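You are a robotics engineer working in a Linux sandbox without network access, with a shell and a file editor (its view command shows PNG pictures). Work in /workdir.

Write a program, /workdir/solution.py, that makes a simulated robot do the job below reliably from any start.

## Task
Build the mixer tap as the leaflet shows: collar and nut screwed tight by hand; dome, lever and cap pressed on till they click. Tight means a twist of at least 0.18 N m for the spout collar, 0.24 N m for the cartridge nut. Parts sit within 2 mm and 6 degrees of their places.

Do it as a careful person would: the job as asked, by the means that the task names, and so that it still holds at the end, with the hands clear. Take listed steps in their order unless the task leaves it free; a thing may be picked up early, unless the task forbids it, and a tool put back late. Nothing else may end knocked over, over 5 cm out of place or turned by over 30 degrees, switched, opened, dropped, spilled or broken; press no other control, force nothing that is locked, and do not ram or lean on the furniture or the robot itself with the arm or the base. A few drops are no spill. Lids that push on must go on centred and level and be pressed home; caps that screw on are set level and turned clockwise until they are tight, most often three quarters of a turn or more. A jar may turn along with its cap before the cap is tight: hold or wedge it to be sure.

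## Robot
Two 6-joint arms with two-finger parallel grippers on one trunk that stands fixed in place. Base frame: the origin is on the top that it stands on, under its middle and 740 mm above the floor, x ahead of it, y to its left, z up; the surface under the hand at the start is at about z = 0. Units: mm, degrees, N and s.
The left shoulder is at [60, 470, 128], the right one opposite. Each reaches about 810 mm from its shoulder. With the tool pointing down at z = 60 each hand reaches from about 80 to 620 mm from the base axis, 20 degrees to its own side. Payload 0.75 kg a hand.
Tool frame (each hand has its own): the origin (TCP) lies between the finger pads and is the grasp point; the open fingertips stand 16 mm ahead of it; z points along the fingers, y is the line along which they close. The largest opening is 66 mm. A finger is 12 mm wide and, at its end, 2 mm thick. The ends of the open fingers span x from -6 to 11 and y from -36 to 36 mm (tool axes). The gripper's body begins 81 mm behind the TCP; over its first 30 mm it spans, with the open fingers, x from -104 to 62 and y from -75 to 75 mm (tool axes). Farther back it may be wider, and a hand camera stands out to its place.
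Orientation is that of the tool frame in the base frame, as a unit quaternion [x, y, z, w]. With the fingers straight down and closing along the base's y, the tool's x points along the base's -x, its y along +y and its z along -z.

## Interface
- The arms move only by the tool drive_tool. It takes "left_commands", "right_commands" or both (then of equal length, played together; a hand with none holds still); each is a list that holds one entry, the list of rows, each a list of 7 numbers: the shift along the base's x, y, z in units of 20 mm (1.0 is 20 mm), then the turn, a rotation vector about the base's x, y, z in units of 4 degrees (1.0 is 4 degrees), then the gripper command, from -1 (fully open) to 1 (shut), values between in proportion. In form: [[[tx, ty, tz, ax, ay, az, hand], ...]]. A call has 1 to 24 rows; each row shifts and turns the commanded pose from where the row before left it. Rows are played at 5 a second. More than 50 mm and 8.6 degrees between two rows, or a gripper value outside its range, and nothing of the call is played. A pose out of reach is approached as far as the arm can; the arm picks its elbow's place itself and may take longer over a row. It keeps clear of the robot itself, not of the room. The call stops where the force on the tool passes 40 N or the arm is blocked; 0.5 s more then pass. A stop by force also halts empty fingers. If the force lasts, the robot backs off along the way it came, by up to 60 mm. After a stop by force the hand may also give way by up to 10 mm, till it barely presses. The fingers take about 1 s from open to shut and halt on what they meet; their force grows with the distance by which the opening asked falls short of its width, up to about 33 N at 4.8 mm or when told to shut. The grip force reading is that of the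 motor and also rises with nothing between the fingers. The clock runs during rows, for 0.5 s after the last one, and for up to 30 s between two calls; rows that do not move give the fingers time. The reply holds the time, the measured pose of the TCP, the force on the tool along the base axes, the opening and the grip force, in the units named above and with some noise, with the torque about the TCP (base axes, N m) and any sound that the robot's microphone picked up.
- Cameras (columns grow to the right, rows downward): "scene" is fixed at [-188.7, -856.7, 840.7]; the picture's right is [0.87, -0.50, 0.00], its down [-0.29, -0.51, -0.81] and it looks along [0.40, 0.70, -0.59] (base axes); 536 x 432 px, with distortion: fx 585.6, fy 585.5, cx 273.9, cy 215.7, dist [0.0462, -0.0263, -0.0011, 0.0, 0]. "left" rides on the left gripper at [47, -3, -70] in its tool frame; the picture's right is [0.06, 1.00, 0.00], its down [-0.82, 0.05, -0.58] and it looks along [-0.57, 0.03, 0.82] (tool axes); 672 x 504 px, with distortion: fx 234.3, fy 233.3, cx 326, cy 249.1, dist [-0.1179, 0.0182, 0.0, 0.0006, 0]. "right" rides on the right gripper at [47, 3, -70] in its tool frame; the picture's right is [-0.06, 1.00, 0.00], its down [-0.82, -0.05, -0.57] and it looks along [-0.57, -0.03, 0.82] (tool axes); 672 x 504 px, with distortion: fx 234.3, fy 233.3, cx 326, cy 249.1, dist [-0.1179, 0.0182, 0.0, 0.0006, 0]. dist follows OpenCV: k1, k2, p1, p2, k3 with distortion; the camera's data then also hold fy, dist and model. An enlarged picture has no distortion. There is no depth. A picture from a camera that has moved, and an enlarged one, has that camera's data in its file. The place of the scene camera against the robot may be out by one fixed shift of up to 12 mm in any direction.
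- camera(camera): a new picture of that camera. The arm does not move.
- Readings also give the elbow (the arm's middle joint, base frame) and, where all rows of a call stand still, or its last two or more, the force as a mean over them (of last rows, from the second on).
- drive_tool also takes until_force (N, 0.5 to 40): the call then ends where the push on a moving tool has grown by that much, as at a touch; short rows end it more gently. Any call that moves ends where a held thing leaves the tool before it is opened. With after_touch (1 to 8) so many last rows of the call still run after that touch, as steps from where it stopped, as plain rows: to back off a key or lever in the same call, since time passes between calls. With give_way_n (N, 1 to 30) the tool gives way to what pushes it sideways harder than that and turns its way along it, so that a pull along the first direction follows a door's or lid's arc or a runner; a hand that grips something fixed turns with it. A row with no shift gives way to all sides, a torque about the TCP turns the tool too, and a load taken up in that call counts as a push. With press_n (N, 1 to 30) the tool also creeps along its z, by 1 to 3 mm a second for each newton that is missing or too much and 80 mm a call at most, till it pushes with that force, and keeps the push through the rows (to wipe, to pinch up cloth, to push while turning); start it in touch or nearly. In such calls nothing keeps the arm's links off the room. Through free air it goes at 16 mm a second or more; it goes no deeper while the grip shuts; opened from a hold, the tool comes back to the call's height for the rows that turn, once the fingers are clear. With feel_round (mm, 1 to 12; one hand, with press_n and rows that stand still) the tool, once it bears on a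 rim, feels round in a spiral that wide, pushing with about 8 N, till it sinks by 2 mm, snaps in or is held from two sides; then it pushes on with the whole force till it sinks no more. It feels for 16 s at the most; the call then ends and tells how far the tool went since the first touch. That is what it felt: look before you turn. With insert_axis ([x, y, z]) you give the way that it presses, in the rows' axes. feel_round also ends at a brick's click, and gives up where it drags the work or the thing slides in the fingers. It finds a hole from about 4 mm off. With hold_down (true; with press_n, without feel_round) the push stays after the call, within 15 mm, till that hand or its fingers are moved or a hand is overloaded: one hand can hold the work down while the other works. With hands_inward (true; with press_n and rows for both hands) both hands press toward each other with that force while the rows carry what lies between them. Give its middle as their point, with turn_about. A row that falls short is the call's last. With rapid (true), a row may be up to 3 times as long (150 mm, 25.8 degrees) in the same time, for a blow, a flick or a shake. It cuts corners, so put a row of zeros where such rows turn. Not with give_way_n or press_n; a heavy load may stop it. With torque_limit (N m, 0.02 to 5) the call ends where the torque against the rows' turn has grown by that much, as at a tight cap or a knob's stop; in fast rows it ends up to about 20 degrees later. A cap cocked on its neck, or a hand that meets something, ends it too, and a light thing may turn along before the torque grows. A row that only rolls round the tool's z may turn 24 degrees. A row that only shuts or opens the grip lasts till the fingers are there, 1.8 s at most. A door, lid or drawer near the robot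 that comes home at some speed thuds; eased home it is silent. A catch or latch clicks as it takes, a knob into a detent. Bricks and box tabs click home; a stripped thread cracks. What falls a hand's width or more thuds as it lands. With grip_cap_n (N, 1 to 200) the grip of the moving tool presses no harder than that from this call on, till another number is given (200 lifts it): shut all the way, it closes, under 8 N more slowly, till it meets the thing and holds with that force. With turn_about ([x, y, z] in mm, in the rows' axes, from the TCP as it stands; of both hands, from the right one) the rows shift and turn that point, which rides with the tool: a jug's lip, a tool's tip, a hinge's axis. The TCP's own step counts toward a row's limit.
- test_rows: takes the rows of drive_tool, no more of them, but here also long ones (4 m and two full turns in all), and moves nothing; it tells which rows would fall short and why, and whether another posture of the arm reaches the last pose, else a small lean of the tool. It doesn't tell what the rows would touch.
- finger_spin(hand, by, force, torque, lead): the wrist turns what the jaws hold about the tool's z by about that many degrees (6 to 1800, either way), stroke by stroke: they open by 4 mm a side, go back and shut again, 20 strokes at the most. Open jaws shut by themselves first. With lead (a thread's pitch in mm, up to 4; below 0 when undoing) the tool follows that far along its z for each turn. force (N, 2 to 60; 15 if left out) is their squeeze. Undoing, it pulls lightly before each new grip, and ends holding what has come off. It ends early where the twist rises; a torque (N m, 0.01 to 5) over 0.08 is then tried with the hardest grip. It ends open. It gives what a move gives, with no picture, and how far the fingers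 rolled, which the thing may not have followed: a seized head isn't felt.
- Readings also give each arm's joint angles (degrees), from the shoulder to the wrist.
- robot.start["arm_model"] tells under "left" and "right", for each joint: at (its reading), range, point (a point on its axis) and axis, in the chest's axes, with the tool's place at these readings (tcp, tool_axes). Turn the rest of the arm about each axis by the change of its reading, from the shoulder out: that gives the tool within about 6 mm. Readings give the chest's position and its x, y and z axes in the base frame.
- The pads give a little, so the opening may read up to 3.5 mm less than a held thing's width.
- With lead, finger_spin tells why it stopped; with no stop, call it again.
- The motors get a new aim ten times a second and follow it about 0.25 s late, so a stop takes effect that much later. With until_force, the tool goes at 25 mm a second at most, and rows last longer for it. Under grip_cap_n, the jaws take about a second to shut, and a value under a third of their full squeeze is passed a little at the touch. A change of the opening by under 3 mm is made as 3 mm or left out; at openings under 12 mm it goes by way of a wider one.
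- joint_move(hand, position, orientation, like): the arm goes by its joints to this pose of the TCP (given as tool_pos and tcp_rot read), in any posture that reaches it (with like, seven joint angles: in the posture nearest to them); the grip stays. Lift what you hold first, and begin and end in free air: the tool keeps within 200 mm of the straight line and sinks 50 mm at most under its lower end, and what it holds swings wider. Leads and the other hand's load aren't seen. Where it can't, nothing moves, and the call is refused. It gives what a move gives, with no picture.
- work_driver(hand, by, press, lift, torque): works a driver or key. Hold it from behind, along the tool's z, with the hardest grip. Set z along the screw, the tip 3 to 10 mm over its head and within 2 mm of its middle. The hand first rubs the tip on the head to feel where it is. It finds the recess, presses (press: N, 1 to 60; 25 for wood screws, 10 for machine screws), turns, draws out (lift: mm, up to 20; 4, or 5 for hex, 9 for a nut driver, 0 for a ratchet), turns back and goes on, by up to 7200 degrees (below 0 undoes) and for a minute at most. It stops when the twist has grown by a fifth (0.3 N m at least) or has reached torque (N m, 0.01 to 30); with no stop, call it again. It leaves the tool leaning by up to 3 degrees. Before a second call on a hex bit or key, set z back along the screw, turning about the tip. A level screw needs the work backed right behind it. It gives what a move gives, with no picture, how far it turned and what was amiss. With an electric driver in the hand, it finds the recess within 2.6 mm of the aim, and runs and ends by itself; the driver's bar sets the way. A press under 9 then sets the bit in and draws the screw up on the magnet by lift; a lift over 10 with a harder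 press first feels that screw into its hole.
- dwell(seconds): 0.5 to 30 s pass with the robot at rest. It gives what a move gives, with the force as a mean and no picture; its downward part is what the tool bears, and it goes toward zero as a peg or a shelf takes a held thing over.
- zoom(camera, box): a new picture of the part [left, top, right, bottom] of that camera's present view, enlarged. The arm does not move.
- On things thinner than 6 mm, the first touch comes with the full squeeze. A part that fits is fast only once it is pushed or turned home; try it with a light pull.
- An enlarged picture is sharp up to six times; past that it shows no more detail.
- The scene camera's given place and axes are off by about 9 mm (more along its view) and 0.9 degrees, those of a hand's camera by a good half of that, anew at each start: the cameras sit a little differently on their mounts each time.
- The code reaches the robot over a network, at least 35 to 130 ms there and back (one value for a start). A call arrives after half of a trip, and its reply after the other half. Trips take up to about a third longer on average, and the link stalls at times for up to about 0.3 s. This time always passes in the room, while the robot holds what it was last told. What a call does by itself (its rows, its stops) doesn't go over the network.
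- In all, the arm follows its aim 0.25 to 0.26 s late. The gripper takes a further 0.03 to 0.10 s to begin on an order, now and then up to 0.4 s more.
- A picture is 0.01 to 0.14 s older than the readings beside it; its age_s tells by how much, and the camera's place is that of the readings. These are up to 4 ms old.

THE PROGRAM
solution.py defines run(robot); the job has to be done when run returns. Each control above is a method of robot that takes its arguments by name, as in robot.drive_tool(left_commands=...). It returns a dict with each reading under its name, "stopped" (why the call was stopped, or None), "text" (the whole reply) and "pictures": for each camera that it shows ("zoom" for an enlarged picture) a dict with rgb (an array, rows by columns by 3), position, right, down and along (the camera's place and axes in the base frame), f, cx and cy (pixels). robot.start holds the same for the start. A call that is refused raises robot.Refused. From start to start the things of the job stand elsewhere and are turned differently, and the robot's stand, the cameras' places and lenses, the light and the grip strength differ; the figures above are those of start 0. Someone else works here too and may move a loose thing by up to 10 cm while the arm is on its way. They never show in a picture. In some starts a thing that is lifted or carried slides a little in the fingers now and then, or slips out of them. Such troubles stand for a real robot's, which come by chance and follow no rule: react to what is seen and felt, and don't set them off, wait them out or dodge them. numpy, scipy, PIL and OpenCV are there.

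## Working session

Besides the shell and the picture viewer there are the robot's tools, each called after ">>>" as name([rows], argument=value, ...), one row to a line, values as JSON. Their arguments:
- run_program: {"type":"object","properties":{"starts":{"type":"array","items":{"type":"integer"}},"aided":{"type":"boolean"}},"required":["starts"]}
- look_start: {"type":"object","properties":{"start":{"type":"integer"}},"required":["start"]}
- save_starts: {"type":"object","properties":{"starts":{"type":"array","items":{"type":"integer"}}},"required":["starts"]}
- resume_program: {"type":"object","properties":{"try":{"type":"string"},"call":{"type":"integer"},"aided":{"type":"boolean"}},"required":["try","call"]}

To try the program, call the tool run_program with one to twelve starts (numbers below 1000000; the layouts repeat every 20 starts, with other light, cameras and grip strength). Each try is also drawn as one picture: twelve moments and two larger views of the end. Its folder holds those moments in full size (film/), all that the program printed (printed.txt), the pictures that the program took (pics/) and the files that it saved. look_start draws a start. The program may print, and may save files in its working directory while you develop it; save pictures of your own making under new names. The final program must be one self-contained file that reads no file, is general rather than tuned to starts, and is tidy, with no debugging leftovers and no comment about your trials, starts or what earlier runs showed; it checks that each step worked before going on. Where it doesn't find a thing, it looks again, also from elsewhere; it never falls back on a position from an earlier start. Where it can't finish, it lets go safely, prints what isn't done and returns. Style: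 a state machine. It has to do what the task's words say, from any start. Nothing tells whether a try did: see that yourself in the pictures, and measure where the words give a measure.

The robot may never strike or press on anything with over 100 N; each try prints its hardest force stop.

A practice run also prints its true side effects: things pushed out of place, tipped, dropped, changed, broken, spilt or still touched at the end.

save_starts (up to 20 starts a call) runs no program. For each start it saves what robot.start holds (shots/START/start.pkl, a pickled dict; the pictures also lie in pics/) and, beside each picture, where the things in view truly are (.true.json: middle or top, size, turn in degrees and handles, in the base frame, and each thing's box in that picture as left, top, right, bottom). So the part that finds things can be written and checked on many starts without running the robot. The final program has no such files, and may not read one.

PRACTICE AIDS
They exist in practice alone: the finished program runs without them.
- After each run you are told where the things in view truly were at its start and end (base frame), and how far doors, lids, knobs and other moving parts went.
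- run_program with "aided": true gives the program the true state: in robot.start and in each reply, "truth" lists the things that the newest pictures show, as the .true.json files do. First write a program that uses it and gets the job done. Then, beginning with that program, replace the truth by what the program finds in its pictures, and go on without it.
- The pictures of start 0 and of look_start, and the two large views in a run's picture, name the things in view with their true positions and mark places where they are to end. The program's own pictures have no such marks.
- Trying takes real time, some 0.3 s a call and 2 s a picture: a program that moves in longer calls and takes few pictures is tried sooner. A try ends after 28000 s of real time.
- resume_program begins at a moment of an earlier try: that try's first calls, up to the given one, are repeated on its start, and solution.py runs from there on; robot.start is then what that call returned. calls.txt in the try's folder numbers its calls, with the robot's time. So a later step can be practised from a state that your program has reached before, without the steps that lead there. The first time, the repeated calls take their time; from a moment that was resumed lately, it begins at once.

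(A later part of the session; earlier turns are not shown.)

```bash
cd /workdir; awk '/STATE examine lever/{f=1} f{print}' runs/037_start248/log.txt | grep -vE "miss|tap moved|sink|wiggle" | cut -c1-200 | head -120
```

```text
STATE examine lever right call 567 t 1084.4 real 1968
   examined 0.53 392 [ 0.95  1.77  0.58  0.79 -3.92  2.39]
   part [ 121.87 -262.84   12.58] tilt 4.0 yaw 0.4 truth d [-3.   0.4  0.8] tilt 3 yaw 0.0 open 65.7
STATE grasp lever right call 570 t 1090.4 real 1975
   plan right yaw 28 lean 29 pad [-0.  0. 14.]
   refit lever 0.56 351 [ 0.46 -0.19 -0.56 -0.35 -0.05  0.18]
   at part [ 0.99 -0.68  0.9  -0.16  0.52 -0.64] [-0.5 -0.7  1.2]
   refit lever 0.57 255 [ 0.46  0.42 -0.18  0.24  0.54 -0.59]
   part [ 122.02 -261.44   36.62] tilt 3.5 yaw -0.1 truth d [-3.3 -0.5  2.4] tilt 3 yaw 0.0 open 36.9
STATE bring lever right call 582 t 1106.8 real 1999
   setting 0.4 0
   # 583 drive_tool heard: thud
SETBACK lever bring dropped in row 11
STATE recover lever right call 584 t 1114.1 real 2008
STATE scan lever right call 586 t 1117.4 real 2010
    runners cap [(0.89, [-40.0, -254.0, 27.0], 0), (0.47, [1.0, -223.0, 19.0], 0), (0.47, [64.0, -194.0, 19.0], 0)]
    runners lever [(0.44, [51.0, -197.0, 45.0], 13), (0.25, [227.0, -87.0, 17.0], 50), (0.24, [202.0, -232.0, 26.0], 50)]
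STATE choose lever right call 608 t 1158.0 real 2068
STATE examine lever right call 608 t 1158.0 real 2068
STATE locate lever right call 608 t 1158.0 real 2068
    runners lever [(0.61, [53.0, -200.0, 33.0], 0), (0.59, [51.0, -199.0, 21.0], 175), (0.45, [64.0, -192.0, 8.0], 50)]
    sides [  88. -182.   28.] 7 [(0.34, 430), (0.37, 437), (0.5, 393)]
    sides [  88. -182.   28.] 7 [(0.34, 430), (0.36, 437), (0.5, 391)]
    sides [  88. -182.   26.] 173 [(0.53, 312), (0.57, 320), (0.58, 255)]
    sides [  93. -180.   40.] 58 [(0.22, 481), (0.21, 486), (0.35, 463)]
    sides [  89. -184.   31.] 101 [(0.19, 350), (0.25, 294), (0.45, 302)]
    sides [  88. -184.   31.] 129 [(0.22, 357), (0.28, 346), (0.35, 317)]
    sides [  87. -182.   31.] 127 [(0.36, 348), (0.21, 380), (0.24, 316)]
    sides [  90. -183.   30.] 113 [(0.24, 335), (0.2, 327), (0.18, 383)]
    sides [  88. -182.   28.] 7 [(0.34, 430), (0.36, 437), (0.5, 393)]
   located 0.54 [   4.84    2.17   21.45 -160.87  -72.06   30.08] [(np.float64(0.61), array([  90., -182.,   25.])), (np.float64(0.59), array([  88., -182.,   27.]))]
   part [  90.1  -181.51   37.5 ] tilt 173.1 yaw 26.4 truth d [-2.9  0.9  2.9] tilt 173 yaw -155.0 open 66.1
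STATE grasp lever right call 619 t 1191.9 real 2116
   plan right yaw -80 lean 49 pad [-0.62 -0.02  8.94]
   refit lever 0.57 215 [ 0.17 -0.1   0.   -0.22  0.16 -0.41]
   at part [ 0.14 -1.76 -0.58 -0.25 -0.61 -0.09] [-0.9 -0.1  6.4]
   refit lever 0.54 131 [-0.43  1.56  0.71 -2.55 -1.56 -0.56]
   part [  89.72 -181.31   68.66] tilt 172.0 yaw 25.1 truth d [-2.4 -0.1  2.3] tilt 171 yaw -155.0 open 36.9
STATE bring lever right call 635 t 1238.3 real 2174
   setting inf 0
STATE lay_down lever right call 635 t 1238.3 real 2174
   place [-120.    200.     30.92] [0.5  0.87 0.  ] [-0.87  0.5  -0.  ]
   refit lever 0.59 128 [ 0.38 -0.46 -0.66  0.46  0.05  0.11]
   part [-121.02  198.61   51.86] tilt 89.5 yaw 150.2 truth d [ 0.8 -1.8  0.1] tilt 90 yaw -163.0 open 36.9
STATE examine lever right call 648 t 1285.1 real 2246
STATE locate lever right call 648 t 1285.1 real 2246
    runners lever [(0.76, [-72.0, 195.0, 33.0], 87), (0.56, [-73.0, 200.0, 33.0], 0), (0.48, [-110.0, 193.0, -8.0], 87)]
    sides [-113.  210.   31.] 90 [(0.56, 418), (0.53, 352), (0.55, 383)]
    sides [-113.  210.   31.] 90 [(0.56, 418), (0.53, 352), (0.55, 383)]
    sides [-112.  207.   26.] 7 [(0.29, 439), (0.27, 432), (0.27, 430)]
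    sides [-113.  209.   30.] 94 [(0.46, 376), (0.38, 436), (0.5, 244)]
    sides [-114.  208.   31.] 148 [(0.39, 310), (0.33, 308), (0.31, 283)]
    sides [-116.  207.   33.] 112 [(0.39, 354), (0.3, 316), (0.36, 296)]
    sides [-114.  209.   31.] 123 [(0.35, 352), (0.32, 382), (0.4, 301)]
    sides [-110.  208.   33.] 128 [(0.33, 316), (0.27, 283), (0.32, 255)]
    sides [-113.  208.   30.] 92 [(0.46, 362), (0.38, 440), (0.49, 244)]
   located 0.53 [ 1.53 -2.74 -1.74  0.4   2.3  -0.25] [(np.float64(0.76), array([-112.,  210.,   32.])), (np.float64(0.56), array([-113.,  208.,   25.]))]
   part [-119.13  197.88   28.91] tilt 89.8 yaw 149.6 truth d [-0.   0.4  0. ] tilt 90 yaw -121.0 open 65.7
STATE grasp lever left call 660 t 1310.2 real 2284
   plan left yaw 59 lean 45 pad [ 0.33  6.79 14.02]
   refit lever 0.53 231 [ 0.93 -0.17 -1.97  0.98 -0.59 -0.43]
   at part [-0.    0.17 -0.25 -0.1   0.05  0.33] [ 0.6 -1.   2.1]
   refit lever 0.62 210 [ 3.57 -3.4   1.35  1.49 -1.38  1.08]
   part [-114.96  194.39   61.7 ] tilt 86.8 yaw 150.6 truth d [-0.3  1.1 -0.2] tilt 88 yaw -139.0 open 37.2
STATE bring lever left call 673 t 1343.1 real 2317
   setting 3.0 0
   slab not made out
   refit lever 0.62 130 [ 0.9   0.87 -0.8   0.37 -0.42 -0.  ]
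   part [  0.37   0.26 210.95] tilt 0.8 yaw -0.4 truth d [ 1.3 -0.3  0.8] tilt 2 yaw 3.0 open 36.9
STATE insert lever left call 680 t 1362.4 real 2346
   hover [ -0.44   0.12 203.45] [ 7.  -5.  -0.1]
   refit lever 0.63 131 [ 0.56  0.36 -0.21  0.27 -0.02  0.  ]
   part [ -0.34   1.24 200.4 ] tilt 1.2 yaw 0.5 truth d [ 1.  -0.3  0.4] tilt 1 yaw 4.0 open 36.9
SETBACK lever insert it has caught at the rim
STATE recover lever left call 694 t 1379.0 real 2384
   refit lever 0.62 129 [-0.36  0.16 -0.19  0.15 -0.15  0.  ]
   part [ -0.33   0.21 211.39] tilt 1.0 yaw 0.5 truth d [ 1.1 -1.1  0.5] tilt 1 yaw 4.0 open 36.9
STATE bring lever left call 697 t 1381.9 real 2392
   setting 3.0 0
   slab not made out
   refit lever 0.62 130 [ 0.33 -0.28  0.15 -0.11  0.1   0.  ]
   part [ -0.48  -1.18 212.99] tilt 0.1 yaw -0.1 truth d [ 1.  -0.9  0.5] tilt 1 yaw 3.0 open 36.9
STATE insert lever left call 701 t 1384.3 real 2400
   hover [ -0.43   0.29 203.39] [ 7.5 -4.4 -0.3]
   refit lever 0.62 128 [-0.07  0.27  0.47 -0.08 -0.14  0.  ]
   part [ -1.37   1.98 200.4 ] tilt 1.7 yaw 0.6 truth d [ 1.1 -0.1  0.4] tilt 1 yaw 4.0 open 36.9
SETBACK lever insert it has caught at the rim
STATE recover lever left call 715 t 1400.8 real 2443
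   refit lever 0.61 128 [ 0.2  -0.06 -0.4   0.1   0.1  -0.  ]
   part [ -0.76  -1.2  212.89] tilt 1.4 yaw 0.5 truth d [ 0.5 -0.9  0.9] tilt 1 yaw 4.0 open 36.9
STATE bring lever left call 718 t 1403.9 real 2451
   setting 3.0 0
   slab not made out
   refit lever 0.62 128 [ 0.06 -0.26  0.08 -0.12  0.11 -0.  ]
   part [ -0.21  -0.9  213.53] tilt 0.2 yaw -0.1 truth d [ 0.7 -0.2 -0.1] tilt 0 yaw 3.0 open 36.9
STATE insert lever left call 722 t 1406.2 real 2458
   hover [  0.     0.79 203.37] [ 5.7 -4.4  0. ]
   refit lever 0.62 130 [-0.42  0.26  0.2   0.22 -0.2   0.  ]
   part [ -0.61   1.21 200.4 ] tilt 1.2 yaw 0.7 truth d [ 0.3 -0.1  0.4] tilt 1 yaw 4.0 open 36.9
SETBACK lever insert it has caught at the rim
STATE recover lever left call 743 t 1431.0 real 2509
   refit lever 0.61 129 [ 0.17 -0.04 -0.11 -0.05  0.1  -0.  ]
   part [ -0.76  -1.31 211.56] tilt 1.0 yaw 0.4 truth d [ 0.4 -0.7  0.2] tilt 1 yaw 4.0 open 36.9
STATE bring lever left call 746 t 1433.9 real 2517
   setting 3.0 0
   slab not made out
   refit lever 0.61 133 [ 0.75 -0.3   0.24  0.03 -0.24  0.16]
   part [  0.7   -0.85 212.07] tilt 0.3 yaw -0.2 truth d [-0.1 -0.3  0.6] tilt 1 yaw 3.0 open 36.9
STATE insert lever left call 750 t 1436.4 real 2524
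   hover [ -0.99   0.78 203.73] [ 4.9 -4.4 -0.7]
   refit lever 0.62 130 [-0.82  0.46 -0.29 -0.06  0.17 -0.  ]
   part [ -1.3    0.76 200.29] tilt 1.9 yaw 0.5 truth d [ 1.  -0.1  0.5] tilt 2 yaw 4.0 open 36.9
SETBACK lever insert it has caught at the rim
STATE recover lever left call 764 t 1453.0 real 2563
   refit lever 0.61 131 [ 0.05 -0.1   0.06  0.05  0.07 -0.  ]
   part [  0.55  -0.37 212.27] tilt 1.6 yaw 0.3 truth d [1.1 0.  0.5] tilt 1 yaw 4.0 open 36.9
STATE bring lever left call 767 t 1456.1 real 2571
   setting 3.0 0
STATE lay_down lever left call 767 t 1456.1 real 2571
   place [-120.    320.     30.92] [1. 0. 0.] [ 0.  1. -0.]
```

```bash
cd /workdir; awk '/STATE examine lever/{f=1} f{print}' runs/037_start246/log.txt | grep -vE "miss|tap moved" | cut -c1-220 | head -90; cat runs/037_start246/printed.txt | tail -5
```

```text
STATE examine lever right call 522 t 989.3 real 1916
   examined 0.59 392 [ 1.4   0.64  0.94  0.63 -3.56  0.34]
   part [ 121.07 -261.93   12.94] tilt 3.6 yaw 0.5 truth d [-1.4  0.5  0.1] tilt 3 yaw 0.0 open 66.0
STATE grasp lever right call 525 t 995.7 real 1923
   plan right yaw 25 lean 29 pad [-0. -0. 14.]
   refit lever 0.62 357 [ 0.08 -0.27 -0.24 -0.02 -0.06  0.54]
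   at part [ 1.12 -0.49 -0.05 -0.48  0.33 -0.03] [0.5 0.8 1.8]
   refit lever 0.61 269 [ 0.46  0.65 -0.46 -0.3   0.52 -0.28]
   part [ 121.01 -261.18   42.03] tilt 2.8 yaw 0.7 truth d [-1.6  0.9  1.4] tilt 2 yaw 0.0 open 37.2
STATE bring lever right call 538 t 1014.5 real 1954
   setting 0.6 0
   refit lever 0.6 271 [-0.6   0.01  0.3  -0.14  0.16  0.25]
   part [ -0.37   1.72 209.55] tilt 0.5 yaw 0.8 truth d [-0.3  1.8  0.6] tilt 1 yaw 0.0 open 37.2
STATE insert lever right call 543 t 1026.3 real 1973
   hover [ -0.38  -0.65 203.05] [4.2 6.2 0.9]
        sink [ -0.73  -0.82 198.17] 0 [3.8 5.8 0.7]
        sink [ -0.46  -0.16 197.16] 2.0 [2.4 5.9 1. ]
        sink [ -0.55  -0.73 194.06] 1.9 [4.  6.7 1.6]
   refit lever 0.6 271 [ 0.53  0.33 -0.55  0.03 -0.22  0.37]
   part [ -0.02  -0.4  193.51] tilt 0.3 yaw 0.4 truth d [-0.4  1.8  1.1] tilt 0 yaw -1.0 open 37.2
        sink [ -0.26  -0.63 201.89] 0 [3.7 7.3 1.9]
        sink [ -0.05  -0.74 199.24] 0.3 [5.6 6.9 0.7]
        sink [ -0.34  -0.62 197.86] 2.0 [4.4 6.8 1.4]
   down [ -0.24  -0.52 183.86] 0.6 [4.4 6.8 1.4]
STATE fasten lever right call 556 t 1043.0 real 2009
STATE press lever right call 556 t 1043.0 real 2009
   thumb 10 [  0.76   0.21 210.61] F [-2.  -2.6 12.8] 11.7
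   thumb 16 [  0.94   0.53 210.44] F [-0.1 -0.2 21.3] 11.7
   # 568 drive_tool heard: snap
   thumb 22 [  1.     0.34 209.42] F [ 0.7 -0.6 25.4] 11.7
STATE inspect lever right call 570 t 1064.5 real 2038
   on tap lever 0.61 403 [ 0.12 -0.38 -0.1   0.6  -0.55  0.35]
   part [  0.12  -0.38 183.1 ] tilt 0.8 yaw 0.4 truth d [-0.4  0.8  0.8] tilt 0 yaw 0.0 open 66.0
STATE choose lever right call 575 t 1068.0 real 2044
STATE examine cap right call 575 t 1068.0 real 2044
   examined 0.68 72 [ 1.45  0.16 -0.58  0.13  0.23 -0.  ]
   part [ -39.25 -252.85   24.02] tilt 0.3 yaw 0.2 truth d [-1.   0.9 -0.4] tilt 0 yaw 0.0 open 66.0
STATE grasp cap right call 577 t 1073.5 real 2049
   plan right yaw -14 lean 25 pad [0.  0.  6.5]
   refit cap 0.68 71 [-0.01 -0.21 -0.02 -0.14 -0.15  0.  ]
   at part [ 0.01  0.32  0.54 -0.32  0.22 -0.13] [1.4 0.6 2.2]
   refit cap 0.71 36 [-0.21 -0.42  0.5   0.18 -0.32  0.  ]
   part [ -39.31 -253.28   42.28] tilt 0.6 yaw 0.7 truth d [-0.9  1.3 -0.7] tilt 1 yaw 0.0 open 17.4
STATE bring cap right call 587 t 1092.5 real 2075
   setting 0.5 54
   refit cap 0.64 36 [-0.94 -0.59 -1.8   0.18  0.39  0.01]
   part [ -0.68  -1.31 224.42] tilt 0.5 yaw 54.6 truth d [ 1.6  1.2 -0.8] tilt 0 yaw 52.0 open 17.4
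STATE insert cap right call 591 t 1101.3 real 2087
   hover [ -0.94  -0.3  216.98] [3.5 4.2 1.8]
        sink [ -1.05  -0.61 214.23] 0.6 [2.5 3.8 2.8]
        sink [ -0.9   -0.62 214.19] 3.6 [2.7 2.8 4.1]
        sink [ -1.1   -1.07 213.77] 6.2 [1.1 2.8 5.9]
        sink [ -1.12  -1.29 211.47] 6.9 [1.6 3.2 6.2]
        sink [ -1.08  -1.23 211.32] 9.7 [0.2 1.1 7.3]
        sink [ -0.98  -1.12 211.4 ] 12.8 [-1.5 -2.4  7.9]
   refit cap 0.64 37 [ 0.43  0.    0.16 -0.44 -0.01 -0.  ]
   part [ -0.55  -1.12 211.56] tilt 1.2 yaw 69.6 truth d [ 0.5  1.  -1. ] tilt 1 yaw 67.0 open 17.4
        sink [ -0.5   -1.   217.87] 2.8 [-1.7 -2.8  9.8]
        sink [ -0.49  -0.89 217.85] 5.8 [-3.4 -4.7 10.1]
        sink [ -0.17  -0.44 218.08] 9.0 [-5.6 -8.1 12.7]
        sink [ -0.08  -0.35 218.05] 12.0 [-4.9 -6.5 14.3]
   down [  0.07  -0.13 211.56] 2.3 [-4.9 -6.5 14.3]
   # 610 drive_tool heard: snap
STATE fasten cap right call 610 t 1127.8 real 2139
STATE press cap right call 610 t 1127.8 real 2139
STATE inspect cap right call 610 t 1127.8 real 2139
   on tap cap 0.63 70 [-0.26 -0.22  0.93 -0.01 -0.38  0.01]
   part [ -0.26  -0.22 210.93] tilt 0.4 yaw 0.0 truth d [-0.9  0.2  0.7] tilt 0 yaw 67.0 open 66.0
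STATE choose cap right call 614 t 1131.7 real 2143
STATE review cap right call 614 t 1131.7 real 2143
   review 0.57 329 [ 0.24 -0.19  0.15  0.71 -1.16 -0.22] [{'name': 'tap spout', 'centre': [296.0, -12.0, 136.0], 'size': [52.0, 200.0, 84.0], 'yaw': -90.0, 'tilt': 1, 'foot_top_z': [92.0, 180.0]}] [{'name': 'tap body', '
STATE finish cap right call 616 t 1135.2 real 2152
real 2157 cpu 109
cartridge, grasp: the right arm stopped: stopped in row 7 (right hand): the held thing left the tool; the commanded pose is now the measured one
The tap is built.
```

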